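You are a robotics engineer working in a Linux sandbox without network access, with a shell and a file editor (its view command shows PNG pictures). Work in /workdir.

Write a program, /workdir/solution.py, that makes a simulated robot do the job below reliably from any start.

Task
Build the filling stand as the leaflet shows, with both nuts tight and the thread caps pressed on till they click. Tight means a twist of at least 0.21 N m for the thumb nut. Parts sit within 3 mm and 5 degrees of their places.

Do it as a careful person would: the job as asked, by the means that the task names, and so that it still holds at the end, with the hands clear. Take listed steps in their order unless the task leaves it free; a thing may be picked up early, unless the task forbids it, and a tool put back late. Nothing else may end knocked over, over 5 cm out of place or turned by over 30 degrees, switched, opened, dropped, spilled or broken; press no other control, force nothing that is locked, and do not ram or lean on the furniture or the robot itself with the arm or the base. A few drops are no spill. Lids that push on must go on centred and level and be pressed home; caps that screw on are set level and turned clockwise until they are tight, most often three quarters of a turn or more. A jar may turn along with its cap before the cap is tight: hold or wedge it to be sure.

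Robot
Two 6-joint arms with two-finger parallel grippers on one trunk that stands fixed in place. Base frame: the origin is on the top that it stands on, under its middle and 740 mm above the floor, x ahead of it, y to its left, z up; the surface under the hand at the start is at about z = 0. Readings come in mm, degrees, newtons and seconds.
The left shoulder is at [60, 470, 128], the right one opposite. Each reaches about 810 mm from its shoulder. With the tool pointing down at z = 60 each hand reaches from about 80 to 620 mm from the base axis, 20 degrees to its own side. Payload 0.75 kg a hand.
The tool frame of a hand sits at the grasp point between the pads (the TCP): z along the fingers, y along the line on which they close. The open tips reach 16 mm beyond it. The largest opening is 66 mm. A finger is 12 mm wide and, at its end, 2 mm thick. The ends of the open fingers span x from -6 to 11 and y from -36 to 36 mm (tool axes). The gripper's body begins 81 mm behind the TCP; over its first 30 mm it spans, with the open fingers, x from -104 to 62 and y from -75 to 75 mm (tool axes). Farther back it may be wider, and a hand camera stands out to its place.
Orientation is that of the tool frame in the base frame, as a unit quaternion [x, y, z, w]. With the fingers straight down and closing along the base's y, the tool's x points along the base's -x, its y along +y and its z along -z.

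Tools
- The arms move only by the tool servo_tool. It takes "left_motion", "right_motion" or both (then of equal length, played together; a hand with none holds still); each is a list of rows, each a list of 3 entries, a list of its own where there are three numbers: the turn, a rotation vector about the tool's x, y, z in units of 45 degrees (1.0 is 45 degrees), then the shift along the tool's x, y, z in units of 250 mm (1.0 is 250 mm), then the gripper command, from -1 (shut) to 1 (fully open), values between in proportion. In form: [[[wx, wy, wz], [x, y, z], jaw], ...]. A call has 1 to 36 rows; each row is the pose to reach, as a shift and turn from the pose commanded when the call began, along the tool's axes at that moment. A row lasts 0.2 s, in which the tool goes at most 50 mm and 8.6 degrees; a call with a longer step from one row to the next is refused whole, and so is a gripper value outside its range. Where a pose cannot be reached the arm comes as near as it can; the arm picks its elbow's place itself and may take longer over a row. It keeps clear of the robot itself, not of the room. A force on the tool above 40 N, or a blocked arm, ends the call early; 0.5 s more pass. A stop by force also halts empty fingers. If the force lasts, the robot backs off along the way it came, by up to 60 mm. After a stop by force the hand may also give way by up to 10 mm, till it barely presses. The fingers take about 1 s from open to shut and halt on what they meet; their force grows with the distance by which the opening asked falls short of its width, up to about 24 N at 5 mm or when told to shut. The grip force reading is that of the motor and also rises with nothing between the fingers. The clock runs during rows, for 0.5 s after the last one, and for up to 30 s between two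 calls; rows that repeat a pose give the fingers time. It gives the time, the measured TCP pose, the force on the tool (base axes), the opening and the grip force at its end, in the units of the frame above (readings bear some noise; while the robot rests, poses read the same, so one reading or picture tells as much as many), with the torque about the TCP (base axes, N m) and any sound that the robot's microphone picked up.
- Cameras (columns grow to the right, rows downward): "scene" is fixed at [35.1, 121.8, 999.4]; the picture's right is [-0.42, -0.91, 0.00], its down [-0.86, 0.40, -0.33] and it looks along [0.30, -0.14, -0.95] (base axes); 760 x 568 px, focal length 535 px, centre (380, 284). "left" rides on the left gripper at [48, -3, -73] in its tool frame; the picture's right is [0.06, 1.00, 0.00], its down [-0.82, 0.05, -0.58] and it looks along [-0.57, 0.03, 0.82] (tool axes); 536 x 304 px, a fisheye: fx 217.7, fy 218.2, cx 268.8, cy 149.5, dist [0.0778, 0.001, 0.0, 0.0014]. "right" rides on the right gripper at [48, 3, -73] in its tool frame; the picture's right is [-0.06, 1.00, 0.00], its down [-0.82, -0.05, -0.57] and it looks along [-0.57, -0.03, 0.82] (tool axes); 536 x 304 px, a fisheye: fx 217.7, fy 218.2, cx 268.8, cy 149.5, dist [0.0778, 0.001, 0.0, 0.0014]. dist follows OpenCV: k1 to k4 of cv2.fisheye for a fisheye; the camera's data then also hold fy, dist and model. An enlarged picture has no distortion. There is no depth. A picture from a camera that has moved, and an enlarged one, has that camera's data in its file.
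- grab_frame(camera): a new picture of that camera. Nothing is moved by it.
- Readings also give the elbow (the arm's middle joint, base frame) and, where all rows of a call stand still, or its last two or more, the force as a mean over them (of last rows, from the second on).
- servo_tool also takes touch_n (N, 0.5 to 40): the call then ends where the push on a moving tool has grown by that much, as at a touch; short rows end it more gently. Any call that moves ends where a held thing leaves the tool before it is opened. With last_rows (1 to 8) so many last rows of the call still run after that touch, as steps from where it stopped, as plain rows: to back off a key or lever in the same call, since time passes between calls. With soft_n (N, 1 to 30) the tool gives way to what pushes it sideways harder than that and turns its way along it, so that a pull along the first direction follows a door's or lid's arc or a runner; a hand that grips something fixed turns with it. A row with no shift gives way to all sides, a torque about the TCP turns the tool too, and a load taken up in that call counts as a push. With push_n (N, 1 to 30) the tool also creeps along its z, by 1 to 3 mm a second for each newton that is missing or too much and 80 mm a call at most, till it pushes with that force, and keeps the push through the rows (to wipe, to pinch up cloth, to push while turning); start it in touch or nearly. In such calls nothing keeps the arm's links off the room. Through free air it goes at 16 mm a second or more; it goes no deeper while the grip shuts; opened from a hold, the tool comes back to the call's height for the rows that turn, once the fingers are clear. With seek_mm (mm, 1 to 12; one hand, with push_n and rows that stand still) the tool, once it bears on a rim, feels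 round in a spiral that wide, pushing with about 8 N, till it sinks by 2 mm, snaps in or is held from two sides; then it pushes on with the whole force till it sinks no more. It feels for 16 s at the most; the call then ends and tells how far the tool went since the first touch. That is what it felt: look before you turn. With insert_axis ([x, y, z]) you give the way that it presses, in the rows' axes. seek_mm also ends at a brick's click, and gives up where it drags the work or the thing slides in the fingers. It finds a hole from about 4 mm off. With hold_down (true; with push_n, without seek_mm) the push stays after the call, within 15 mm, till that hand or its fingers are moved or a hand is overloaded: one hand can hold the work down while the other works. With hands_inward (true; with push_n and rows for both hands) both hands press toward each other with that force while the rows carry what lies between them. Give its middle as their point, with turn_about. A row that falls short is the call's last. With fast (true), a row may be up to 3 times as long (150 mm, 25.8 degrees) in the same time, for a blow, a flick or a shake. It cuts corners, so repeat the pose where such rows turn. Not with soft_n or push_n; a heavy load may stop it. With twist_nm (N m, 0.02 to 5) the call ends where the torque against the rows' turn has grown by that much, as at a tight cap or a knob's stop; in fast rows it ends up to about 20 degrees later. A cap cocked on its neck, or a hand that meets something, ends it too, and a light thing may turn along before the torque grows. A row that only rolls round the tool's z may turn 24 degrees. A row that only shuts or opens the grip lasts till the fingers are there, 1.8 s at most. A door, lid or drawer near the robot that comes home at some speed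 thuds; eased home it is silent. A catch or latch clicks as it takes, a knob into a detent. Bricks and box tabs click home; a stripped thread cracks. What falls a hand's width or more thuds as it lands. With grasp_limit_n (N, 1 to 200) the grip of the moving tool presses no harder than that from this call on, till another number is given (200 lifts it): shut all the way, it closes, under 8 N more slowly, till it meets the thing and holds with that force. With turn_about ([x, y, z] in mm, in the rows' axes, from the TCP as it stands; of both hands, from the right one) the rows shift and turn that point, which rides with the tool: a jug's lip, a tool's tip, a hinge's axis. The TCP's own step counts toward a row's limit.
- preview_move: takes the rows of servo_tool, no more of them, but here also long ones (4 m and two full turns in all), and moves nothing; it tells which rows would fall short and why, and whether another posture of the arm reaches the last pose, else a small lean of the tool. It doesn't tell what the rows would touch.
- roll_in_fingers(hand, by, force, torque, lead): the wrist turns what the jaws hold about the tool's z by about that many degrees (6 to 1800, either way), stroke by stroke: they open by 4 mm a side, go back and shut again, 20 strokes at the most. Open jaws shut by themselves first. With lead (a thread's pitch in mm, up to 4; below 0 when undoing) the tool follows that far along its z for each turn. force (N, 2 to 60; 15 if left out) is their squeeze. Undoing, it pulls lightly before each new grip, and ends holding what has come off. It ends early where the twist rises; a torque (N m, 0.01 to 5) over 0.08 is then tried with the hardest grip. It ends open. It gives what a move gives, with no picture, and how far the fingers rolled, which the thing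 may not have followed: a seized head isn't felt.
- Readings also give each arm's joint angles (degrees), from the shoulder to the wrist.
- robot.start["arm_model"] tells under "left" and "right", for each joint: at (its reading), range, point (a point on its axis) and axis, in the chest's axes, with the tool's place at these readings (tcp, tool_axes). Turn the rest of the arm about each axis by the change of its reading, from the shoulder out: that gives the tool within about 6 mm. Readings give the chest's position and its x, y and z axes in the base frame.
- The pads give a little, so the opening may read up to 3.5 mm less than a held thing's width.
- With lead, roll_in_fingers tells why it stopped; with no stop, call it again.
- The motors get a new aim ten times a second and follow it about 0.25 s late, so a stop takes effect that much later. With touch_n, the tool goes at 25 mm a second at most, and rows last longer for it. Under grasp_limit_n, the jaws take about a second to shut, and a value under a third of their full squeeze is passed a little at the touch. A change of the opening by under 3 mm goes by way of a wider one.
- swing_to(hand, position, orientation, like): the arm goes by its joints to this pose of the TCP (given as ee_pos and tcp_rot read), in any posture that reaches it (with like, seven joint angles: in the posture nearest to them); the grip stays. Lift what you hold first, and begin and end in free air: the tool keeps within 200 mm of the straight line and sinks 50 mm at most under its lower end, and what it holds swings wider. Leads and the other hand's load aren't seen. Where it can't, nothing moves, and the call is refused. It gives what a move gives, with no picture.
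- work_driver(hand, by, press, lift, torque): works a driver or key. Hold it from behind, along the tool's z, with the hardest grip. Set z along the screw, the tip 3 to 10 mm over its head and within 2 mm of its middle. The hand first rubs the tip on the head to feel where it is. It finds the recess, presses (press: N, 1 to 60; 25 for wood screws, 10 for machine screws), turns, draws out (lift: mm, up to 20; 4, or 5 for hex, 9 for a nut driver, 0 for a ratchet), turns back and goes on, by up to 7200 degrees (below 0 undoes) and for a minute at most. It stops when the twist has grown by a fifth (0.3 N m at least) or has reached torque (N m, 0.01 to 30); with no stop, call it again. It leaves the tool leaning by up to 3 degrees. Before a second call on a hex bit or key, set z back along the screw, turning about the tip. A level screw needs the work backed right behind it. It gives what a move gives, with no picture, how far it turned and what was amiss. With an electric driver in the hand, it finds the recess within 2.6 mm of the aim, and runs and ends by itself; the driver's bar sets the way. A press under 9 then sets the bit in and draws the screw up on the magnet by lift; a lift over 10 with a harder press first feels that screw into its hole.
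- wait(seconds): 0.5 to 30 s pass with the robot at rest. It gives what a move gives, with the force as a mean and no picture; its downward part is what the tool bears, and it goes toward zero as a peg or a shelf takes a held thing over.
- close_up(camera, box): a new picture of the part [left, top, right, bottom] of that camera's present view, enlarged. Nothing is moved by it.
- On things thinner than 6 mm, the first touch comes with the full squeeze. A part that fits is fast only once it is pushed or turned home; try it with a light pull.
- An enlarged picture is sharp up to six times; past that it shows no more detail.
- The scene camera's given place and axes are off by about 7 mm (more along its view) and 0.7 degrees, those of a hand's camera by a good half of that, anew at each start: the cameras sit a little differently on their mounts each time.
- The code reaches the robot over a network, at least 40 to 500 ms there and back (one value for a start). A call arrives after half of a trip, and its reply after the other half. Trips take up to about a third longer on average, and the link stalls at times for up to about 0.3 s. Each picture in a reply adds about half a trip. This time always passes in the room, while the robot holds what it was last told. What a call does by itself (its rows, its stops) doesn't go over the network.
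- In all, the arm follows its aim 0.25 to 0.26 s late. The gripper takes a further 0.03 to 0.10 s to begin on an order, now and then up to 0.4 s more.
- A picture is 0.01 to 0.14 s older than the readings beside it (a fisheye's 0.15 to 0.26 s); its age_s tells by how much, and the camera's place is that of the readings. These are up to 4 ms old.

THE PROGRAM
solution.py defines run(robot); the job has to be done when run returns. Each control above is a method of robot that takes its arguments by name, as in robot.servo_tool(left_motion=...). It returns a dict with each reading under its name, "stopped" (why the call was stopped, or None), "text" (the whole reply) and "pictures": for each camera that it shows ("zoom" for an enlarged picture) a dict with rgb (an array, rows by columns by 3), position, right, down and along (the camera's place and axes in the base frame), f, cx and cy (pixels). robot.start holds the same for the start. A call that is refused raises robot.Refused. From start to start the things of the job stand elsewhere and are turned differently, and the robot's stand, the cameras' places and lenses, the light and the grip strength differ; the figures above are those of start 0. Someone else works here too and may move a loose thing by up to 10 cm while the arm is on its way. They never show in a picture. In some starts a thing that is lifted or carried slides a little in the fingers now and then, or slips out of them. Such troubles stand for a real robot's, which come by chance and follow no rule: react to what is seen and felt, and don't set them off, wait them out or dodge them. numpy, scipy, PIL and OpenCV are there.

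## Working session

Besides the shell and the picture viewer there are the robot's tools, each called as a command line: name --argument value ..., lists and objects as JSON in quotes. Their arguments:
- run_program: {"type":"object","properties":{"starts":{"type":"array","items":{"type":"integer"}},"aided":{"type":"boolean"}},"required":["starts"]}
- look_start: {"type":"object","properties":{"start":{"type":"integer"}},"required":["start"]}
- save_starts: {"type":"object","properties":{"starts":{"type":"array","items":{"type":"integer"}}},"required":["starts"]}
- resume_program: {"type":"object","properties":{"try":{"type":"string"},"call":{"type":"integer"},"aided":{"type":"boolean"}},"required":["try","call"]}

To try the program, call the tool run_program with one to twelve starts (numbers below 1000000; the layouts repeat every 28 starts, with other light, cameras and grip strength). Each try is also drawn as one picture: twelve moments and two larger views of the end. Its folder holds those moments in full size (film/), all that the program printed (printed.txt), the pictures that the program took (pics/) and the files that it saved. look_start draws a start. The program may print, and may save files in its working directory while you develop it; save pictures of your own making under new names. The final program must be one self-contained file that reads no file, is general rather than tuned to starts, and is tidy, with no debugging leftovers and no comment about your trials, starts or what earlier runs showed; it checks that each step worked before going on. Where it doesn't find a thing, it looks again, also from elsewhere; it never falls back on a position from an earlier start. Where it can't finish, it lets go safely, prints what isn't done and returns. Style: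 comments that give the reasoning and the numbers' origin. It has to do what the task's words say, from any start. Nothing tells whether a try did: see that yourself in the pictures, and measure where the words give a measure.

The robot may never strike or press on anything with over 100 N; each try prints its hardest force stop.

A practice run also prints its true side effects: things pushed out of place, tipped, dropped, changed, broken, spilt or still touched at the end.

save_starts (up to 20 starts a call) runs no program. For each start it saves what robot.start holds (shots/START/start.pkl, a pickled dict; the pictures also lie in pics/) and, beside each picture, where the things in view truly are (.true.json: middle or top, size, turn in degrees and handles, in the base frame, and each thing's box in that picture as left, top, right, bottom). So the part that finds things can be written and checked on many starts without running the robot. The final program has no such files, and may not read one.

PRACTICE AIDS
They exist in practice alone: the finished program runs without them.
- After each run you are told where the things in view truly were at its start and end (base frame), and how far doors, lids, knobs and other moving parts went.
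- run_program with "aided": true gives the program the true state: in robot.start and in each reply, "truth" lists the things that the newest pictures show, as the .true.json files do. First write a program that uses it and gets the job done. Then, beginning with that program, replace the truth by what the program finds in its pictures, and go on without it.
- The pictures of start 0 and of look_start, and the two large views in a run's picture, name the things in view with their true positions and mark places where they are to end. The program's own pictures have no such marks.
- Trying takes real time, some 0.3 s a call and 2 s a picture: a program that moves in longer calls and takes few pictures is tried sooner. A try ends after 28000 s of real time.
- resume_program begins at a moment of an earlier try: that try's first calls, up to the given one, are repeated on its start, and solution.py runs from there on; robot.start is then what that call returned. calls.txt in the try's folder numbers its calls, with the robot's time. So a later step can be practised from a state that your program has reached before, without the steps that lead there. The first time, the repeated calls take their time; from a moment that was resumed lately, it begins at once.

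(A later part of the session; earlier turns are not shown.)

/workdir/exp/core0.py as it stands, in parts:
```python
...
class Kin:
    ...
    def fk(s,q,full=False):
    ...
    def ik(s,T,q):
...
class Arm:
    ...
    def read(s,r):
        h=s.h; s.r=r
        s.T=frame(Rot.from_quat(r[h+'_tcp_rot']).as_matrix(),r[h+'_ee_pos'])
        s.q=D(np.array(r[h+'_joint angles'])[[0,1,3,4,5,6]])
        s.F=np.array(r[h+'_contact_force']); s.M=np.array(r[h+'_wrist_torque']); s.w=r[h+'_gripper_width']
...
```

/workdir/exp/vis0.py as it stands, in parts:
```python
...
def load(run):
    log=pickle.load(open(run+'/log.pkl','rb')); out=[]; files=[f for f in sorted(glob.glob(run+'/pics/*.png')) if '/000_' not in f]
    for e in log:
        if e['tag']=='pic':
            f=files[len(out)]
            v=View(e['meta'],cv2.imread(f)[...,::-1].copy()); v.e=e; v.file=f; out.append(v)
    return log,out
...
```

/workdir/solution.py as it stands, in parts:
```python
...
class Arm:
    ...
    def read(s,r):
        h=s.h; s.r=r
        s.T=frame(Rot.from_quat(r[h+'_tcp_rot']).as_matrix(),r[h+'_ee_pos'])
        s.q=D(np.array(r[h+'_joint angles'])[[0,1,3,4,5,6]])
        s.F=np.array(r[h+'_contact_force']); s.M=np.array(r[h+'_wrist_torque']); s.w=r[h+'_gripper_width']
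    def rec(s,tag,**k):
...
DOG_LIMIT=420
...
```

View /workdir/tmp/a.png

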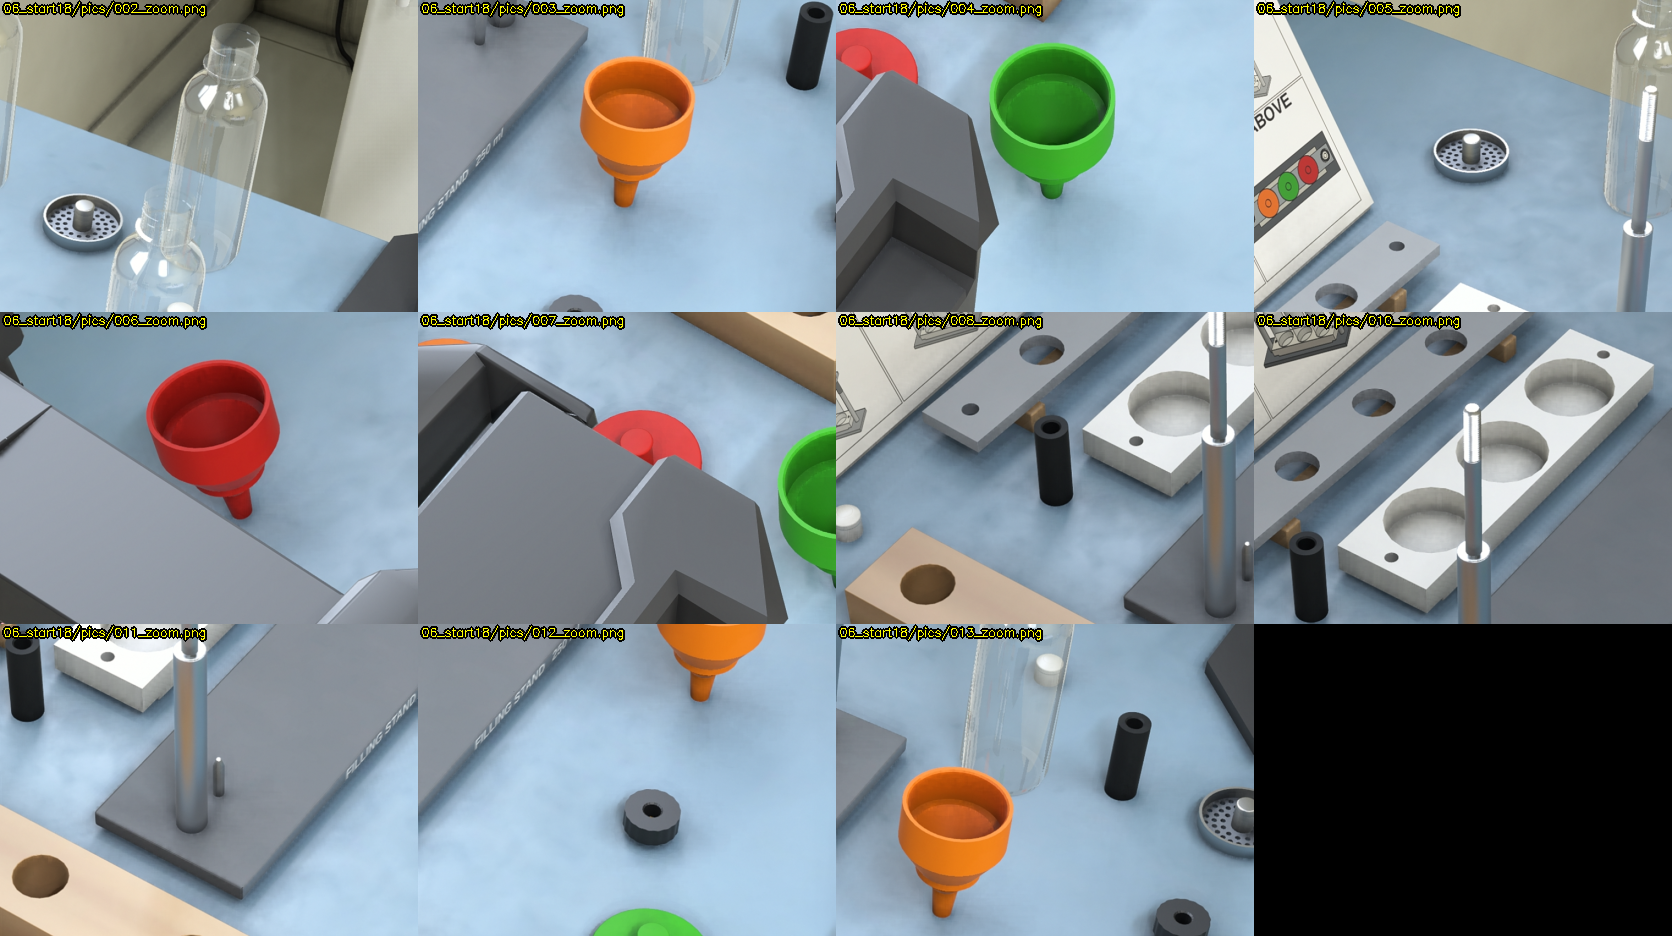

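View /workdir/tmp/b.png

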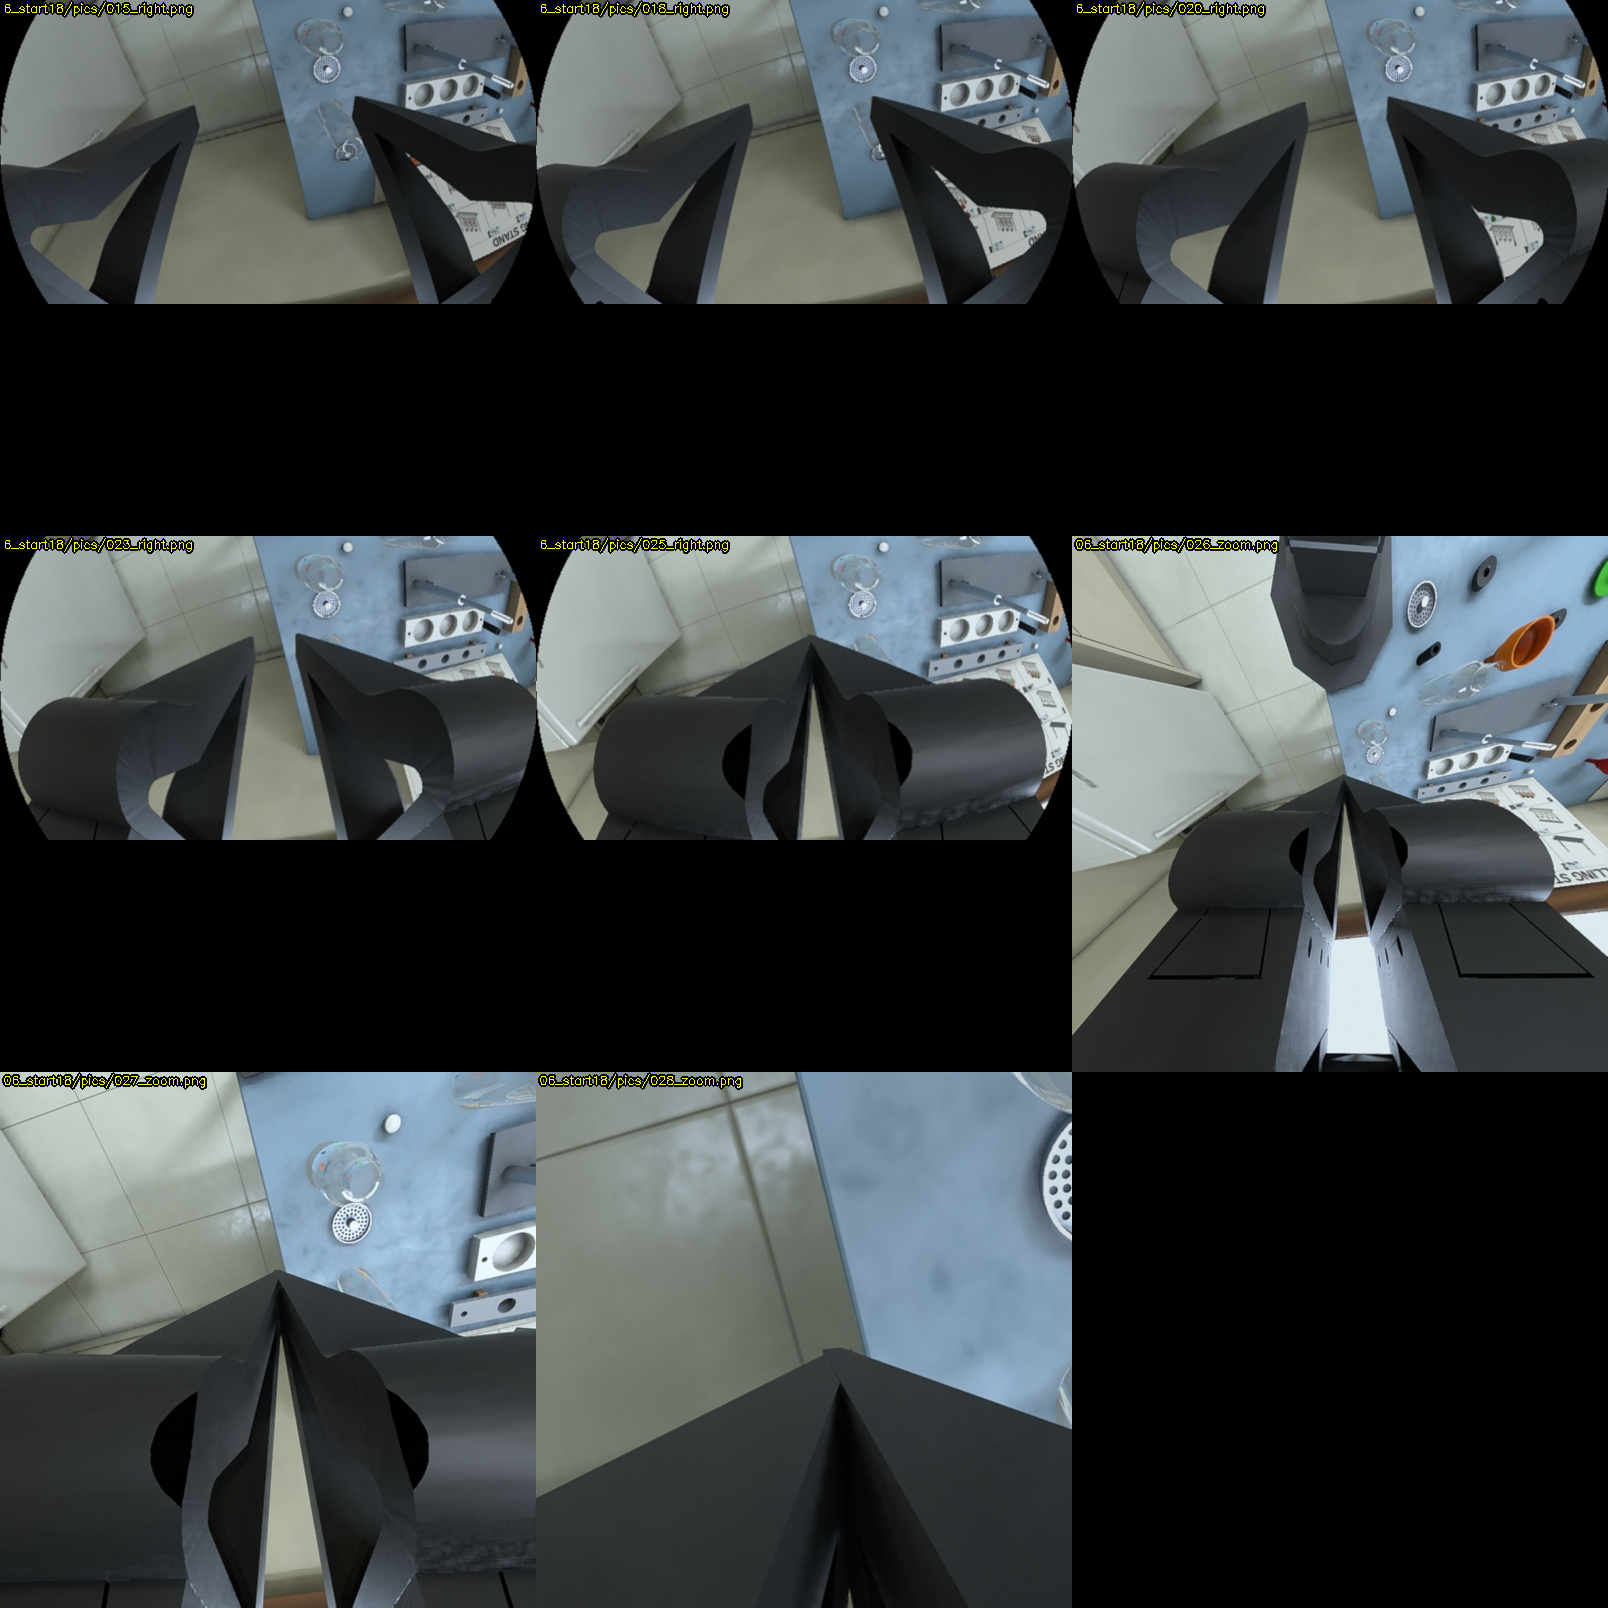

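```bash
cd /workdir; export OMP_NUM_THREADS=1 OPENBLAS_NUM_THREADS=1; for n in 026 027 028; do cat runs/006_start18/pics/${n}_zoom.json | tr -d ' \n'; echo; done; cat > tmp/obs.py <<'E'
import sys,glob,pickle; sys.path.insert(0,'/workdir')
exec(open('/workdir/exp/core0.py').read())
np.set_printoptions(precision=3,suppress=True,linewidth=170)
st=pickle.load(open('shots/0/start.pkl','rb'))
print(st['arm_model']['right'])
for s in [0,1,2,3,4,6,7,8]:
    t=pickle.load(open(f'shots/{s}/start.pkl','rb')); print(s,t['chest position'],np.array(t['chest axes'])[0],np.array(t['arm_model']['right']['point'])[:2].ravel())
rows=[]
for run in sorted(glob.glob('runs/00[5-7]*')):
    try: log=pickle.load(open(run+'/log.pkl','rb'))
    except Exception as e: print(run,e); continue
    s=int(run.split('start')[1]); t=pickle.load(open(f'shots/{s}/start.pkl','rb'))
    K={h:Kin(t['arm_model'][h],np.array(t['chest position'])) for h in('left','right')}
    synced={'left':False,'right':False}
    for e in log:
        if e['tag']=='swing': synced[e['h']]=True
        if e['tag']=='pic' or not synced[e['h']] or 'F' not in e: continue
        k=K[e['h']]; T,J,P=k.fk(e['q'],True); qc,err=k.ik(e['cmd'],e['q'])
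        if err>.1: continue
        tau=J.T@np.r_[e['F'],1000*e['M']]/1000
        sg=np.array([1,1,1,1,1,1]) if e['h']=='right' else np.array([-1,1,1,-1,1,-1])
        rows.append((run,e['tag'],np.degrees(qc-e['q'])*sg,tau*sg,e['q']*sg))
print(len(rows))
for run in sorted(set(r[0] for r in rows)):
    R=[r for r in rows if r[0]==run]
    d=np.array([r[2] for r in R]); t=np.array([r[3] for r in R]); q=np.array([r[4] for r in R])
    if len(R)<10: continue
    out=[]
    for j in range(6):
        A=np.c_[t[:,j],np.ones(len(t))]; c=np.linalg.lstsq(A,d[:,j],rcond=None)[0]; out.append('%6.2f %5.2f sd %.2f/%.2f'%(c[0],c[1],np.std(d[:,j]-A@c),np.std(d[:,j])))
    print(run[5:],len(R),' | '.join(out))
pickle.dump(rows,open('tmp/obs.pkl','wb'))
E
python3 tmp/obs.py
```

```text
{"position":[207.5,-510.3,399.2],"right":[0.2295,0.9733,-0.0013],"down":[0.8069,-0.1896,0.5594],"along":[0.5442,-0.1294,-0.8289],"f":125.0,"cx":267.8,"cy":267.8,"age_s":0.253}
{"position":[207.4,-510.3,399.2],"right":[0.2295,0.9733,-0.0013],"down":[0.8068,-0.1895,0.5596],"along":[0.5444,-0.1294,-0.8288],"f":292.2,"cx":269.7,"cy":266.6,"age_s":0.241}
{"position":[207.4,-510.2,399.2],"right":[0.2295,0.9733,-0.0013],"down":[0.8067,-0.1894,0.5598],"along":[0.5446,-0.1294,-0.8287],"f":1088.9,"cx":272.2,"cy":532.9,"age_s":0.25}
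{'at': [49.02, -1.7, 0.0, 76.5, 0.02, 105.88, 48.89], 'range': [[-175.0, 175.0], [-104.0, 70.0], [0.0, 0.0], [2.0, 178.0], [-175.0, 175.0], [-105.0, 126.0], [-175.0, 175.0]], 'point': [[60.0, -470.0, -48.0], [60.0, -470.0, 0.0], [60.0, -470.0, 0.0], [93.2, -431.8, 301.7], [219.8, -286.1, 354.1], [283.1, -213.3, 380.4], [282.2, -214.2, 275.6]], 'axis': [[0.0, 0.0, 1.0], [-0.7549, 0.6558, 0.0], [0.0, 0.0, 0.0], [-0.7549, 0.6558, 0.0], [0.6329, 0.7285, 0.2623], [-0.7549, 0.6558, 0.0003], [-0.0079, -0.0087, -0.9999]], 'slides': [False, False, False, False, False, False, False], 'tcp': [281.6, -215.0, 180.6], 'tool_axes': [[-1.0, -0.0015, 0.0072], [-0.0015, 1.0, -0.0087], [-0.0071, -0.0087, -0.9999]]}
0 [0.1, -0.1, 128.0] [1. 0. 0.] [  60. -470.  -48.   60. -470.    0.]
1 [-0.0, 0.1, 127.9] [1. 0. 0.] [  60. -470.  -48.   60. -470.    0.]
2 [-0.0, 0.0, 128.1] [1. 0. 0.] [  60. -470.  -48.   60. -470.    0.]
3 [0.0, 0.0, 128.2] [1. 0. 0.] [  60. -470.  -48.   60. -470.    0.]
4 [-0.1, 0.0, 127.9] [1. 0. 0.] [  60. -470.  -48.   60. -470.    0.]
6 [-0.1, 0.0, 128.0] [1. 0. 0.] [  60. -470.  -48.   60. -470.    0.]
7 [-0.0, -0.0, 127.9] [1. 0. 0.] [  60. -470.  -48.   60. -470.    0.]
8 [-0.1, 0.2, 128.0] [1. 0. 0.] [  60. -470.  -48.   60. -470.    0.]Traceback (most recent call last):
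  File "/workdir/tmp/obs.py", line 16, in <module>
    if e['tag']=='swing': synced[e['h']]=True
       ~^^^^^^^
TypeError: 'int' object is not subscriptable
```

```bash
cd /workdir; export OMP_NUM_THREADS=1 OPENBLAS_NUM_THREADS=1; sed -i "s/    for e in log:/    for e in log:\n        if not isinstance(e,dict): continue/" tmp/obs.py; python3 tmp/obs.py | tail -n +10
```

```text
138
005_start0 33  -0.13 -0.01 sd 0.27/0.27 |   0.30 -0.73 sd 0.45/0.54 |  -0.11 -0.40 sd 0.24/0.48 |   0.06 -0.00 sd 0.16/0.16 |   0.03  0.13 sd 0.25/0.26 |  -2.78 -0.00 sd 0.28/0.31
005_start1 33  -0.16 -0.07 sd 0.21/0.22 |   0.25 -0.70 sd 0.53/0.59 |  -0.09 -0.52 sd 0.33/0.47 |   0.07  0.04 sd 0.12/0.12 |   0.00  0.15 sd 0.29/0.29 |  -3.93 -0.06 sd 0.26/0.29
005_start3 33  -0.34 -0.07 sd 0.30/0.33 |   0.15 -0.67 sd 0.57/0.59 |  -0.06 -0.36 sd 0.43/0.48 |   0.36  0.05 sd 0.16/0.18 |  -0.04 -0.01 sd 0.38/0.39 |  -3.65 -0.02 sd 0.31/0.34
005_start9 33  -0.41  0.01 sd 0.23/0.27 |   0.32 -0.78 sd 0.51/0.58 |  -0.10 -0.37 sd 0.28/0.45 |   0.02 -0.02 sd 0.15/0.15 |   0.02  0.04 sd 0.24/0.24 |  -2.53 -0.03 sd 0.26/0.28
```

```bash
cd /workdir; export OMP_NUM_THREADS=1 OPENBLAS_NUM_THREADS=1; ls runs/006_start2 runs/007_start2; cat > tmp/obs2.py <<'E'
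import sys,glob,pickle; sys.path.insert(0,'/workdir')
exec(open('/workdir/exp/core0.py').read())
np.set_printoptions(precision=2,suppress=True,linewidth=190)
run='runs/006_start2'; log=pickle.load(open(run+'/log.pkl','rb')); t=pickle.load(open('shots/2/start.pkl','rb'))
k=Kin(t['arm_model']['right'],np.array(t['chest position']))
for e in log[:36]:
    T,J,P=k.fk(e['q'],True); qc,err=k.ik(e['cmd'],e['q']); tau=J.T@np.r_[e['F'],1000*e['M']]/1000
    print(e['tag'][:5].ljust(5),np.degrees(qc-e['q']),tau,e['F'])
log=pickle.load(open('runs/005_start1/log.pkl','rb'));t=pickle.load(open('shots/1/start.pkl','rb'))
k=Kin(t['arm_model']['right'],np.array(t['chest position']))
for e in log[:50]:
    if e['tag']=='pic' or e['h']!='right': continue
    T,J,P=k.fk(e['q'],True); qc,err=k.ik(e['cmd'],e['q']); tau=J.T@np.r_[e['F'],1000*e['M']]/1000
    print(e['tag'][:5].ljust(5),np.degrees(qc-e['q']),tau,e['F'])
E
python3 tmp/obs2.py
```

```text
runs/006_start2:
calls.txt
film
film.png
log.pkl
pics
printed.txt
solution.py

runs/007_start2:
calls.txt
film
film.png
log.pkl
pics
printed.txt
solution.py
rows  [-0.04 -0.96 -0.64  0.21  0.35 -0.57] [ 0.15  2.13  1.13  0.1  -0.83  0.03] [ 1.1  1.9 -6.3]
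wait  [-0.34 -0.96 -0.34  0.31  0.05 -0.57] [-0.63  2.07  1.16 -0.23 -0.76 -0.  ] [ 2.6  0.1 -6.2]
wait  [-0.34 -0.86 -0.34  0.31  0.05 -0.57] [-0.53  2.08  0.74 -0.23 -1.04  0.03] [ 3.4  1.5 -5.5]
wait  [-0.34 -0.86 -0.24  0.31  0.05 -0.57] [ 0.16  1.75  0.83  0.21 -0.78 -0.03] [ 1.2  1.8 -5.1]
wait  [-0.34 -0.86 -0.24  0.31  0.05 -0.57] [-0.31  1.81  0.52 -0.07 -1.    0.01] [ 3.   1.9 -4.6]
stair [-0.39 -0.91  0.01  0.56  0.3  -0.32] [-0.38  0.38 -3.39 -0.19 -2.89 -0.02] [9.9 8.8 3.7]
stair [-0.34 -1.06  0.26  0.81  0.25 -0.37] [-0.44  0.1  -4.13 -0.37 -3.34 -0.02] [11.2 10.   5. ]
stair [-0.19 -1.21  0.51  0.56  0.1  -0.32] [-0.32 -0.1  -4.27 -0.27 -3.33 -0.02] [10.8 10.2  5.5]
stair [-0.14 -1.36  0.66  0.31 -0.05 -0.17] [ 0.07  0.49 -3.33 -0.04 -2.99 -0.02] [8.8 9.9 3.2]
stair [-0.09 -1.11  0.31  0.56  0.2  -0.32] [-0.52 -0.05 -4.39 -0.36 -3.15 -0.04] [11.6 10.4  6.6]
stair [-0.04 -1.16  0.26  0.41  0.25 -0.17] [-0.48  0.37 -3.22 -0.3  -2.8   0.04] [9.2 8.4 3.3]
stair [-0.29 -0.81  0.01  0.16  0.1  -0.32] [ 0.32  0.57 -2.8   0.31 -1.93 -0.03] [7.3 9.5 4.8]
stair [-0.24 -0.56 -0.24 -0.09 -0.15 -0.37] [0.68 1.75 1.96 0.49 0.52 0.04] [-2.6  0.3 -5.1]
stair [-0.39 -0.31 -0.29  0.16 -0.3  -0.52] [0.46 1.75 2.59 0.33 1.08 0.01] [-3.5 -1.8 -5.7]
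stair [-0.34 -0.06 -0.54 -0.09 -0.35 -0.27] [0.48 1.63 2.56 0.35 1.17 0.06] [-3.8 -1.8 -5.3]
stair [-0.39  0.19 -0.59  0.16 -0.   -0.32] [ 0.48  1.06  1.79  0.36  0.95 -0.01] [-3.  -1.2 -3.3]
stair [-0.34  0.44 -0.24 -0.09 -0.15 -0.27] [0.61 0.84 3.92 0.43 2.4  0.01] [-9.1 -7.  -7.1]
stair [-0.39  0.69 -0.29  0.16 -0.3  -0.22] [ 0.41  0.56  4.12  0.32  2.95 -0.01] [-9.7 -8.4 -6.2]
stair [-0.54  0.84 -0.54  0.31 -0.05 -0.37] [0.01 0.3  3.05 0.16 2.34 0.03] [-6.9 -6.9 -4.1]
stair [-0.49  0.59 -0.19  0.06 -0.3  -0.32] [ 0.49  0.7   4.15  0.36  2.63 -0.01] [-9.9 -8.1 -7.4]
stair [-0.54  0.84 -0.44  0.11 -0.05 -0.27] [ 0.23 -0.46  1.47  0.24  1.66  0.06] [-5.2 -4.  -0.5]
stair [-0.29  0.49 -0.19  0.26  0.2  -0.02] [-0.25 -0.46 -0.14 -0.19  0.    0.05] [-0.3 -1.1  0.3]
stair [-0.14  0.24  0.06  0.51  0.45  0.03] [-0.33 -1.08 -2.19 -0.32 -1.24 -0.07] [3.9 2.3 4. ]
stair [ 0.01 -0.01  0.21  0.26  0.5   0.08] [-0.13 -0.8  -2.06 -0.16 -1.36 -0.01] [3.6 3.1 3.2]
stair [-0.04 -0.26  0.06  0.41  0.45 -0.07] [-0.49 -0.85 -2.61 -0.36 -1.68 -0.02] [5.6 3.7 4.2]
stair [-0.19 -0.41  0.31  0.56  0.2  -0.22] [-0.29 -0.13 -2.1  -0.26 -1.79 -0.02] [5.4 4.4 2.2]
stair [-0.14 -0.66  0.06  0.51  0.45 -0.27] [-0.55 -0.32 -3.89 -0.41 -2.81 -0.03] [10.   8.2  5.7]
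stair [-0.09 -0.91  0.21  0.46  0.1  -0.22] [-0.16  0.35 -1.9  -0.2  -1.92 -0.04] [5.6 5.2 1.1]
stair [-0.04 -1.16  0.36  0.31  0.25 -0.17] [-0.29  0.59 -3.93 -0.21 -3.49 -0.05] [11.3 10.9  3.9]
wait  [-0.04 -1.06  0.26  0.21  0.25 -0.17] [-0.08 -0.   -4.03 -0.08 -3.17  0.02] [ 9.7 10.4  5.1]
wait  [-0.04 -1.06  0.26  0.21  0.15 -0.17] [ 0.11  0.51 -3.22  0.03 -2.89  0.02] [8.4 9.8 3.1]
wait  [-0.04 -1.06  0.16  0.21  0.15 -0.17] [ 0.17  0.41 -2.8   0.02 -2.48 -0.03] [7.2 8.5 2.8]
dithe [-0.14 -0.26 -0.04  0.31  0.15 -0.37] [-0.08  0.43  0.63 -0.04 -0.09 -0.02] [-0.5 -1.  -2.6]
wait  [-0.14 -0.26 -0.04  0.31  0.15 -0.37] [-0.27  0.78  0.55 -0.13 -0.3  -0.05] [ 0.9 -0.4 -2.8]
dithe [-0.24 -0.26 -0.44  0.41  0.15 -0.47] [-0.08  0.92  0.48 -0.14 -0.3  -0.01] [ 0.9  0.6 -2.5]
wait  [-0.24 -0.16 -0.44  0.31  0.15 -0.47] [-0.25  0.69  0.19 -0.23 -0.37  0.04] [ 1.4  0.6 -1.7]
swing [-0.29 -1.07  0.16  0.    0.26 -0.14] [ 0.24 -0.07 -3.37  0.24 -2.17  0.03] [ 9.2 -1.   7.6]
rows  [ 0.24  0.12 -1.22 -0.06  0.14  0.  ] [-0.15  1.17  4.77 -0.15  2.86  0.04] [ -9.1 -10.6  -8.7]
rows  [ 0.04  0.13 -1.13  0.21  0.25 -0.4 ] [-0.39  0.92  4.25 -0.11  2.61  0.04] [ -7.8 -10.2  -7.6]
rows  [-0.05 -0.17 -0.74  0.18  0.04 -0.2 ] [-0.27  1.02  4.11 -0.08  2.45  0.01] [-7.5 -9.5 -7.6]
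rows  [-0.05 -0.29 -0.61  0.05  0.    0.31] [-0.21 -0.23  0.44  0.04  0.63 -0.05] [-0.9 -2.1  0.3]
rows  [ 0.23 -1.52 -0.22 -0.17  0.   -0.18] [ 0.62 -0.49 -4.53 -0.28 -2.61  0.07] [ 7.6 11.8  7.9]
rows  [-0.14 -0.28 -0.66  0.25  0.25  0.12] [ 0.91  0.9   4.59 -0.11  2.43  0.04] [-13.  -10.4 -10.4]
rows  [-0.16 -0.12 -1.   -0.01  0.09  0.02] [-0.96  2.54  5.79  0.11  3.71 -0.04] [ -8.6 -16.3 -11.9]
rows  [-0.34 -1.82 -0.34  0.17  0.11 -0.59] [ 0.02 -1.08 -5.63 -0.05 -3.48  0.01] [10.  14.6  8.6]
rows  [ 0.1  -0.46 -0.54 -0.18 -0.65  0.33] [-0.34  1.8   5.74 -0.04  3.95  0.01] [ -7.3 -14.6  -7.2]
rows  [-0.25 -0.95 -0.28 -0.04 -0.21 -0.24] [0.56 1.69 3.97 0.23 1.88 0.01] [-9.2 -4.3 -8.6]
rows  [ 0.28 -0.05 -1.38  0.05  0.76  0.24] [-0.38  1.82  5.06 -0.26  2.41 -0.03] [ -5.1 -13.2 -11.3]
rows  [-0.02 -0.43 -0.41  0.19 -0.22 -0.57] [-0.25  0.12  1.11 -0.09  1.06  0.03] [-1.  -3.5 -0.8]
rows  [-0.21 -0.87 -0.04  0.14  0.34  0.45] [ 0.42 -0.4  -3.88  0.44 -2.37 -0.02] [5.  8.9 6.8]
rows  [-0.43 -0.77 -0.    0.18 -0.13 -0.2 ] [ 0.16 -0.21 -3.64  0.29 -1.68  0.03] [4.7 7.  8.5]
rows  [-0.2   0.16 -1.02 -0.2   0.4   0.16] [ 0.26  0.78  4.04  0.23  1.64 -0.02] [-10.   -2.5  -9.5]
rows  [-0.25  0.22 -1.47 -0.02  0.49 -0.39] [0.29 1.68 5.26 0.24 2.96 0.04] [-15.5  -2.   -9.6]
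rows  [-0.04 -0.18 -0.87  0.06  0.16 -0.49] [-0.05  1.53  4.6   0.06  2.81  0.03] [-13.1  -2.4  -7.7]
rows  [-0.43 -0.91  0.27  0.07  0.07  0.22] [ 0.32  0.14 -3.37  0.22 -2.4  -0.05] [9.9 2.5 6.1]
rows  [-0.06  0.02 -0.82  0.14  0.24  0.  ] [-0.48  1.31  4.75 -0.19  2.32 -0.05] [ -8.1 -11.3 -10.5]
rows  [-0.64 -1.1  -0.65 -0.11  0.3  -0.59] [-0.11  1.68  2.22 -0.02 -0.55  0.02] [ 0.6 -0.6 -9.5]
```

```bash
cd /workdir
cat > src/a_geometry.py <<'E'
"""Builds the filling stand: tray, bottles, spacers, rail, nuts, caps, funnels, strainers, lids.

The arms' readings are off by millimetres and degrees, the fits have half a millimetre of play.
So one Kalman filter holds the errors of arms and cameras together with the poses of all parts,
and is fed by fitting the parts' edges to pictures. Every step is planned against that model,
aimed from a last close picture, and checked before the next begins. Units: mm, radians, N.
"""
import itertools

import cv2
import numpy as np
from scipy.spatial import ConvexHull
from scipy.spatial.transform import Rotation

DEG = np.pi / 180
X, Y, Z = np.eye(3)
norm = np.linalg.norm


class Trouble(Exception):
    """A step did not work out; the text tells what was seen or felt."""


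# ------------------------------------------------------------------------------------ geometry

def turn(axis, angle):
    """Rotation matrices about axis 0, 1 or 2, for an array of angles."""
    angle = np.asarray(angle, float)
    R = np.zeros(angle.shape + (3, 3))
    i, j = (axis + 1) % 3, (axis + 2) % 3
    R[..., axis, axis] = 1
    R[..., i, i] = R[..., j, j] = np.cos(angle)
    R[..., j, i] = np.sin(angle)
    R[..., i, j] = -R[..., j, i]
    return R


def pose(p=(0, 0, 0), R=np.eye(3)):
    p = np.asarray(p, float)
    T = np.zeros(np.broadcast_shapes(p.shape[:-1], R.shape[:-2]) + (4, 4))
    T[..., :3, :3], T[..., :3, 3], T[..., 3, 3] = R, p, 1
    return T


def inv(T):
    R = np.swapaxes(T[..., :3, :3], -1, -2)
    return pose(-(R @ T[..., :3, 3:])[..., 0], R)


def carry(T, points):
    return points @ np.swapaxes(T[..., :3, :3], -1, -2) + T[..., None, :3, 3]


def raised(T, dz):
    return pose(np.multiply.outer(dz, Z)) @ T


def from_twist(v):
    """The pose of six numbers: a shift and a rotation vector."""
    return pose(v[..., :3], Rotation.from_rotvec(v[..., 3:]).as_matrix())


def to_twist(T):
    return np.concatenate([T[..., :3, 3], Rotation.from_matrix(T[..., :3, :3]).as_rotvec()], -1)


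def unit(v):
    return v / (norm(v, axis=-1, keepdims=True) + 1e-12)


def between(a, b):
    """The angle between two directions."""
    return np.arccos(np.clip(np.sum(unit(a) * unit(b), -1), -1, 1))


def pointing_down(heading, lean=0.0, roll=0.0):
    """Tool axes: the camera looks toward the heading, and the fingers lean that way."""
    return turn(2, heading) @ turn(1, -np.asarray(lean)) @ turn(0, roll) @ np.diag([-1.0, 1, -1])
E
cat > exp/dog.py <<'E'


# ---- development only: bounds the real time of a try and logs every call ----
import signal as _signal, time as _time, pickle as _pickle
class _Late(BaseException):
    pass
def _slim(r):
    r = dict(r)
    r['pictures'] = {k: {a: b for a, b in v.items() if a != 'rgb'} for k, v in (r.get('pictures') or {}).items()}
    return r
class _Guard:
    def __init__(self, robot, limit):
        self.__dict__.update(inner=robot, end=_time.time() + limit, start=robot.start, Refused=robot.Refused, out=open('calls.pkl', 'wb'))
        _pickle.dump(('start', {}, _slim(robot.start), _time.time()), self.out)
    def __getattr__(self, name):
        f = getattr(self.inner, name)
        def call(**k):
            if _time.time() > self.end:
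                raise _Late('real-time limit of the development build')
            _signal.alarm(600)
            COUNT[0] += 1
            try:
                r = f(**k)
            except self.Refused as e:
                _pickle.dump((name, k, str(e), _time.time()), self.out); self.out.flush()
                raise
            _pickle.dump((name, k, _slim(r), _time.time()), self.out); self.out.flush()
            return r
        return call
COUNT = [0]
_run = run
def run(robot):
    def late(*a):
        raise _Late('no progress for 600 s')
    _signal.signal(_signal.SIGALRM, late)
    _signal.alarm(600)
    t0 = _time.time()
    try:
        _run(_Guard(robot, DOG_LIMIT))
    except _Late as e:
        print('WATCHDOG', e)
    finally:
        _signal.alarm(0)
        print('real %.0f s, cpu %.0f s, %d calls' % (_time.time() - t0, _time.process_time(), COUNT[0]))
E
cat > src/b_arm.py <<'E'


# ---------------------------------------------------------------------------------------- arms

# Link lengths and joint ranges, from robot.start["arm_model"]. The ranges are cut by a few
# degrees, and the elbow's so that it never straightens (at 11 degrees), where it can't steer.
UPPER_ARM, FOREARM, HAND = np.array([59.55, 0, 300]), 300.0, 199.7
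LOWEST = np.array([-170, -95, 22, -170, -100, -170]) * DEG
HIGHEST = np.array([170, 66, 172, 170, 122, 170]) * DEG
WIDEST = 66.0
# How far each joint trails its aim (degrees; measured on slow moves): by friction against the
# way it moves, and by sag per 400 mm of the hand's lever. Arm.learn refines these as it goes.
FRICTION = np.array([0.25, 0.8, 0.45, 0.2, 0.25, 0.25]) * DEG
SAG = np.array([0, 0.7, 0.6, 0, 0, 0]) * DEG


class Arm:
    """One arm, in joint angles as they are read; World knows how these differ from the truth."""

    def __init__(self, robot, side):
        self.robot, self.side = robot, side
        self.out = 1 if side == "left" else -1
        self.shoulder = np.array([60.0, 470 * self.out, 128])
        self.load = None
        self.trail = np.c_[FRICTION, SAG, np.zeros(6)]
        self.trail_doubt = np.tile(np.diag([0.15, 0.3, 0.2]) ** 2 * DEG ** 2, (6, 1, 1))
        self.read(robot.start)
        self.opening = self.width
        self.lose_aim()

    def chain(self, q):
        """Elbow, wrist, the forearm's axes and the tool's pose."""
        swivel = turn(2, q[..., 0])
        elbow = self.shoulder + swivel @ turn(1, q[..., 1]) @ UPPER_ARM
        fore = swivel @ turn(1, q[..., 1] + q[..., 2])
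        wrist = elbow + FOREARM * fore[..., 2]
        R = fore @ turn(2, q[..., 3]) @ turn(1, q[..., 4]) @ turn(2, q[..., 5])
        return elbow, wrist, fore, pose(wrist + HAND * R[..., 2], R)

    def tool(self, q):
        return self.chain(q)[3]

    def jacobian(self, q, point=np.zeros(3)):
        """Per joint (rows), how a point of the tool shifts and how the tool turns."""
        elbow, wrist, fore, T = self.chain(q)
        pitch = (fore @ turn(2, q[..., 3]))[..., 1]
        axes = np.stack([Z + 0 * elbow, fore[..., 1], fore[..., 1], fore[..., 2], pitch, T[..., :3, 2]], -2)
        pivots = np.stack([self.shoulder + 0 * elbow] * 2 + [elbow] + [wrist] * 3, -2)
        return np.concatenate([np.cross(axes, carry(T, point[None]) - pivots), axes], -1)

    def lever(self, q):
        """The lever of the hand's weight (100 mm behind the TCP) at each joint, in 400 mm."""
        return self.jacobian(q, -100 * Z)[..., 2] / 400

    def solve(self, T, bend=1):
        """Joint angles for tool poses, elbow up, the wrist bent this way; NaN out of reach."""
        d = T[..., :3, 3] - HAND * T[..., :3, 2] - self.shoulder
        out, up = np.hypot(d[..., 0], d[..., 1]), d[..., 2]
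        upper, crank = norm(UPPER_ARM), np.arctan2(UPPER_ARM[0], UPPER_ARM[2])
        cosine = (out ** 2 + up ** 2 - upper ** 2 - FOREARM ** 2) / (2 * upper * FOREARM)
        fold = np.arccos(np.where(abs(cosine) < 1, cosine, np.nan))
        rise = np.arctan2(out, up) - np.arctan2(FOREARM * np.sin(fold), upper + FOREARM * cosine)
        swivel = np.arctan2(d[..., 1], d[..., 0])
        M = bend * turn(1, -rise - fold) @ turn(2, -swivel) @ T[..., :3, :3]
        return np.stack([swivel, rise - crank, fold + crank, np.arctan2(M[..., 1, 2], M[..., 0, 2]),
                         bend * np.arccos(np.clip(bend * M[..., 2, 2], -1, 1)),
                         np.arctan2(M[..., 2, 1], -M[..., 2, 0])], -1)

    def read(self, reply):
        """Takes in a reply. Angles come rounded to 0.1 degree, nearly a millimetre at the
        tool, so they are blended with the TCP's pose, which comes to 0.1 mm."""
        get = lambda name: np.array(reply[f"{self.side}_{name}"], float)
        q = np.delete(get("joint angles"), 2) * DEG
        q[[0, 3, 5]] *= -self.out
        T, J = self.tool(q), self.jacobian(q)
        spin = Rotation.from_quat(get("tcp_rot")) * Rotation.from_matrix(T[:3, :3].T)
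        miss = np.r_[get("ee_pos") - T[:3, 3], spin.as_rotvec()]
        weighted = J / np.repeat([0.08, 0.08 * DEG], 3) ** 2
        self.q = q + np.linalg.solve(weighted @ J.T + np.eye(6) / (0.05 * DEG) ** 2, weighted @ miss)
        self.width, self.force = float(get("gripper_width")), get("contact_force")
        self.reply = reply

    def resting_aim(self, q):
        """The aim under which the joints stay at q with no urge to either side."""
        return q + self.trail[:, 1] * self.lever(q) + self.trail[:, 2]

    def lose_aim(self):
        """Rows count from the last aim, which no reading tells: after a stop it is a guess."""
        self.aim, self.aim_known = self.resting_aim(self.q), False

    def regain_aim(self):
        """In free air, a swing to where the tool already is makes the aim known again."""
        aim = self.resting_aim(self.q)
        T = self.tool(aim)
        like = aim / DEG
        like[[0, 3, 5]] *= -self.out
        try:
            self.read(self.robot.swing_to(hand=self.side, position=T[:3, 3].tolist(),
                                          orientation=Rotation.from_matrix(T[:3, :3]).as_quat().tolist(),
                                          like=np.insert(like, 2, 0).tolist()))
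        except self.robot.Refused:
            return self.lose_aim()
        self.aim, self.aim_known = aim, not self.reply["stopped"]

    def send(self, aims, **options):
        """Plays a list of joint aims, one a row; returns why it was stopped, or None."""
        for first in range(0, len(aims), 36):
            part = np.array(aims[first:first + 36])
            steps = to_twist(inv(self.tool(self.aim)) @ self.tool(part))
            jaw = float(np.clip(2 * self.opening / WIDEST - 1, -1, 1))
            rows = [[(s[3:] / (45 * DEG)).tolist(), (s[:3] / 250).tolist(), jaw] for s in steps]
            self.read(self.robot.servo_tool(**{self.side + "_motion": rows}, **options))
            self.aim = part[-1]
            if self.reply["stopped"]:
                self.lose_aim()
                return self.reply["stopped"]
        return None

    def follow(self, path, step=36.0, **options):
        """Moves through joint waypoints at so many mm a row (a degree counts as 6 mm, which
        keeps a row under its 8.6 degrees). Each joint's aim leads by what the joint will trail."""
        path = np.vstack([self.q, path])
        fine = np.vstack([np.linspace(a, b, 12, endpoint=False) for a, b in zip(path, path[1:])] + [path[-1]])
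        T = self.tool(fine)
        moves = to_twist(inv(T[:-1]) @ T[1:])
        lengths = np.maximum(norm(moves[:, :3], axis=1), 6 / DEG * np.maximum(
            norm(moves[:, 3:], axis=1), abs(np.diff(fine, axis=0)).max(1)))
        way = np.r_[0, np.cumsum(lengths + 1e-9)]
        pace = np.ones(int(np.ceil(way[-1] / step)) + 2)
        pace[[0, -1]] = 0.35                     # easing in and out spares the grip a jerk
        marks = np.cumsum(pace) / pace.sum() * way[-1]
        q = np.stack([np.interp(marks, way, joint) for joint in fine.T], -1)
        heading = np.clip(np.gradient(np.vstack([self.q, q]), axis=0)[1:] * len(q) / (0.3 * DEG), -1, 1)
        aims = self.resting_aim(q) + self.trail[:, 0] * heading
        stopped = self.send([*aims, aims[-1], self.resting_aim(q[-1])], **options)
        if not stopped and self.aim_known:
            self.learn(aims[-1], heading[-1], abs(path[-1] - path[-2]) > 1.5 * DEG)
        return stopped

    def learn(self, aim, heading, moved):
        """Recursive least squares on how far each joint that moved has stayed behind."""
        for j, (way, lever) in enumerate(zip(heading, self.lever(self.q))):
            terms, P = np.array([way, lever, 1]), self.trail_doubt[j]
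            surprise = aim[j] - self.q[j] - terms @ self.trail[j]
            if moved[j] and abs(surprise) < 1.2 * DEG:
                gain = P @ terms / (terms @ P @ terms + (0.25 * DEG) ** 2)
                self.trail[j] += gain * surprise
                P -= np.outer(gain, terms @ P) - np.eye(3) * (0.01 * DEG) ** 2
E
cat > exp/e4.py <<'E'


def run(robot):
    A={s:Arm(robot,s) for s in('right','left')}
    sc=robot.start['pictures']['scene']
    def box(P):
        d=np.array(P,float)-sc['position']; z=d@sc['along']
        u=sc['cx']+sc['f']*(d@sc['right'])/z; v=sc['cy']+sc['f']*(d@sc['down'])/z
        return [int(np.clip(u.min(),0,740)),int(np.clip(v.min(),0,548)),int(np.clip(u.max(),20,760)),int(np.clip(v.max(),20,568))]
    def go(a,x,y,z,h,t=0,r=0):
        q=a.solve(pose([x,y,z],pointing_down(h*DEG,t*DEG,r*DEG)))
        s=a.follow([q])
        if s: print('stopped',s)
    def park(a): go(a,230,530*a.out,330,10*a.out)
    for a in A.values():
        a.opening=66
        T=a.tool(a.q); p=T[:3,3].copy(); p[2]=max(p[2]+10,310)
        for lean in (0,10,20,30):
            hd=np.arctan2(*(p-a.shoulder)[1::-1]); R=Rotation.from_rotvec(np.cross(-Z,unit((p-a.shoulder)*[1,1,0]))*lean*DEG).as_matrix()
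            q=a.solve(pose(p,R@T[:3,:3]))
            if (q>LOWEST).all() and (q<HIGHEST).all(): break
        a.follow([q]); a.regain_aim()
        if not a.aim_known: print('no sync')
        park(a)
    robot.grab_frame(camera='scene')
    for x in (190,510):
        for y in (-410,-115,180):
            robot.close_up(camera='scene',box=box([[x+i*150,y+j*140,z] for i in(-1,1) for j in(-1,1) for z in(0,60)]))
    S={'right':[(230,-300,330,35,10,0),(340,-230,320,125,0,0),(290,-110,310,70,25,0),(300,-220,360,20,5,-20),(340,-270,320,-50,0,0),(400,-400,320,10,10,0),(210,-400,320,-60,0,0),(200,-240,310,165,0,0)],
       'left':[(340,220,320,-20,5,0),(440,210,330,20,10,15),(290,110,310,-70,20,0),(230,140,350,-25,10,-15),(210,210,320,-150,0,0)]}
    for s in S:
        a=A[s]
        for p in S[s]:
            go(a,*p); robot.close_up(camera=s,box=[110,0,426,130])
        park(a)
    if abs(sc['position'][2]-999.4)<0.5:
        a=A['right']; c=np.array([290,-130,480.]); e=unit(np.array(sc['position'])-c)
        z=unit(np.cross(np.cross(e,[.6,.8,0]),e))
        for x in (-e,np.cross(e,z),e):
            T=pose(c,np.c_[x,np.cross(z,x),z]); q=a.solve(T); print(np.round(q/DEG))
            if not ((q>LOWEST).all() and (q<HIGHEST).all()): continue
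            a.follow([q])
            for w in (66,0):
                a.opening=w; a.send([a.aim]*6)
                robot.close_up(camera='scene',box=box([c-70*z+100*np.array(v) for v in itertools.product((-1,1),(-1,1),(0,))]))
        park(a)
        for w in (66,44,22,0):
            a.opening=w; a.send([a.aim]*6); robot.close_up(camera='right',box=[110,0,426,130]); robot.close_up(camera='right',box=[178,30,358,210])
E
cat > build.sh <<'E'
#!/bin/bash
# ./build.sh LIMIT [extra files]: dev build; ./build.sh final: the plain program
cd /workdir
if [ "$1" = final ]; then cat src/*.py > solution.py; else L=$1; shift; (cat src/*.py "$@"; echo "DOG_LIMIT=$L"; cat exp/dog.py) > solution.py; fi
python3 -m py_compile solution.py && wc -l solution.py
E
chmod +x build.sh; ./build.sh 500 exp/e4.py
cat > tmp/t1.py <<'E'
import pickle,numpy as np
exec(open('/workdir/solution.py').read())
np.set_printoptions(precision=2,suppress=True,linewidth=170)
class R:
    class Refused(Exception): pass
    def __init__(s,st): s.start=st; s.n=0
r=R(pickle.load(open('/workdir/shots/0/start.pkl','rb')))
for s in range(20):
    if s==5: continue
    r=R(pickle.load(open(f'/workdir/shots/{s}/start.pkl','rb')))
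    o=[]
    for side in('right','left'):
        a=Arm(r,side); T=a.tool(a.q); o+=[T[:3,3]-r.start[side+'_ee_pos'],abs(a.solve(T)-a.q).max()<1e-6,T[:3,3].round()]
    print(s,*o)
S={'right':[(230,-530,330,-10,0,0),(230,-300,330,35,10,0),(340,-230,320,125,0,0),(290,-110,310,70,25,0),(300,-220,360,20,5,-20),(340,-270,320,-50,0,0),(400,-400,320,10,10,0),(210,-400,320,-60,0,0),(200,-240,310,165,0,0),(230,-530,330,-10,0,0)],
       'left':[(230,530,330,10,0,0),(340,220,320,-20,5,0),(440,210,330,20,10,15),(290,110,310,-70,20,0),(230,140,350,-25,10,-15),(210,210,320,-150,0,0),(230,530,330,10,0,0)]}
for s in S:
    a=Arm(r,s); last=None
    for x,y,z,h,t,ro in S[s]:
        q=a.solve(pose([x,y,z],pointing_down(h*DEG,t*DEG,ro*DEG))); 
        print(s,q/DEG,None if last is None else a.tool(np.linspace(last,q,20))[:,2,3].min().round()); last=q
E
python3 tmp/t1.py
```

```text
319 solution.py
0 [0.01 0.   0.03] True [ 282. -215.  308.] [-0.01 -0.01  0.  ] True [344.  87. 226.]
1 [-0.02 -0.03 -0.02] True [ 262. -327.  335.] [-0.    0.02  0.02] True [395. 470. 205.]
2 [-0.02 -0.02 -0.01] True [ 368. -277.  229.] [ 0.   -0.04  0.01] True [353.  36. 226.]
3 [-0.02 -0.01  0.02] True [ 378. -271.  228.] [ 0.02 -0.02 -0.  ] True [352.  44. 226.]
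4 [-0.03 -0.   -0.02] True [ 376. -299.  268.] [ 0.02 -0.02 -0.  ] True [290.  13. 226.]
6 [-0.03  0.01  0.01] True [ 400. -413.  267.] [-0.   -0.   -0.02] True [353.  39. 229.]
7 [-0.02  0.01  0.01] True [ 380. -330.  272.] [-0.01  0.    0.01] True [349.  62. 226.]
8 [-0.01 -0.01  0.02] True [ 304. -181.  250.] [ 0.03 -0.03  0.02] True [352.  42. 226.]
9 [-0.01 -0.01 -0.01] True [ 323. -145.  228.] [-0.02  0.02  0.01] True [345.  79. 226.]
10 [-0.04 -0.03 -0.03] True [ 286. -209.  287.] [ 0.01 -0.    0.01] True [352.  42. 225.]
11 [-0.    0.02  0.01] True [ 360. -313.  229.] [-0.01  0.01 -0.01] True [290.  20. 227.]
12 [-0.01 -0.01  0.  ] True [ 343. -365.  258.] [ 0.01 -0.    0.02] True [290.   3. 225.]
13 [-0.02 -0.04 -0.01] True [ 280. -217.  308.] [0.01 0.04 0.01] True [290.   7. 226.]
14 [ 0.02 -0.01  0.01] True [ 386. -274.  228.] [ 0.03 -0.01  0.02] True [343.  90. 227.]
15 [-0.02 -0.   -0.01] True [ 420. -406.  228.] [ 0.03 -0.02  0.01] True [291.   1. 225.]
16 [-0.    0.    0.01] True [ 363. -208.  228.] [ 0.03 -0.04  0.03] True [349.  63. 226.]
17 [-0.04 -0.02 -0.02] True [ 312. -280.  326.] [-0.    0.01 -0.02] True [347.  72. 226.]
18 [ 0.   -0.02 -0.  ] True [ 346. -428.  251.] [ 0.04  0.   -0.  ] True [396. 471. 247.]
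19 [0.03 0.03 0.02] True [ 403. -283.  228.] [ 0.03 -0.02  0.01] True [351.  51. 227.]
right [-19.44 -29.92  98.     0.   111.92  -9.44] None
right [ 46.67 -25.55  95.61  -2.05 100.14  11.14] 329.0
right [ 40.6    4.95  65.99   0.   109.06 -84.4 ] 320.0
right [ 54.38  -1.5   79.66   6.69  77.73 -15.65] 309.0
right [ 56.89   7.38  57.13 -22.35 121.94  26.91] 310.0
right [ 35.54  -0.22  72.47   0.   107.75  85.54] 320.0
right [11.81 -6.65 80.43 -0.32 96.22  1.75] 320.0
right [ 25.02 -33.18 102.08   0.   111.11  85.02] 320.0
right [  58.67  -15.13   90.34    0.    104.78 -106.33] 310.0
right [-19.44 -29.92  98.     0.   111.92  -9.44] 310.0
left [ 19.44 -29.92  98.     0.   111.92   9.44] None
left [-42.79   2.86  68.82   1.99 103.7  -22.24] 320.0
left [-41.15    nan    nan    nan    nan    nan] nan
left [-55.06   1.92  74.23  -5.08  84.5   14.56] nan
left [-59.02  -4.87  73.77  -6.95  94.45 -34.26] 310.0
left [-60.02  -8.83  82.15   0.   106.68  89.98] 320.0
left [ 19.44 -29.92  98.     0.   111.92   9.44] 320.0
```

```bash
cd /workdir; sed -i 's/(440,210,330,20,10,15)/(420,230,320,0,15,0)/' exp/e4.py; ./build.sh 500 exp/e4.py; python3 - <<'E'
import pickle,numpy as np
exec(open('/workdir/solution.py').read())
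class R:
    def __init__(s,st): s.start=st
a=Arm(R(pickle.load(open('/workdir/shots/0/start.pkl','rb'))),'left')
print(a.solve(pose([420,230,320],pointing_down(0,15*DEG)))/DEG)
E
```

```text
319 solution.py
[-37.8981748    9.31928802  61.51340884   9.21985893  97.13612496
 -35.78443795]
```

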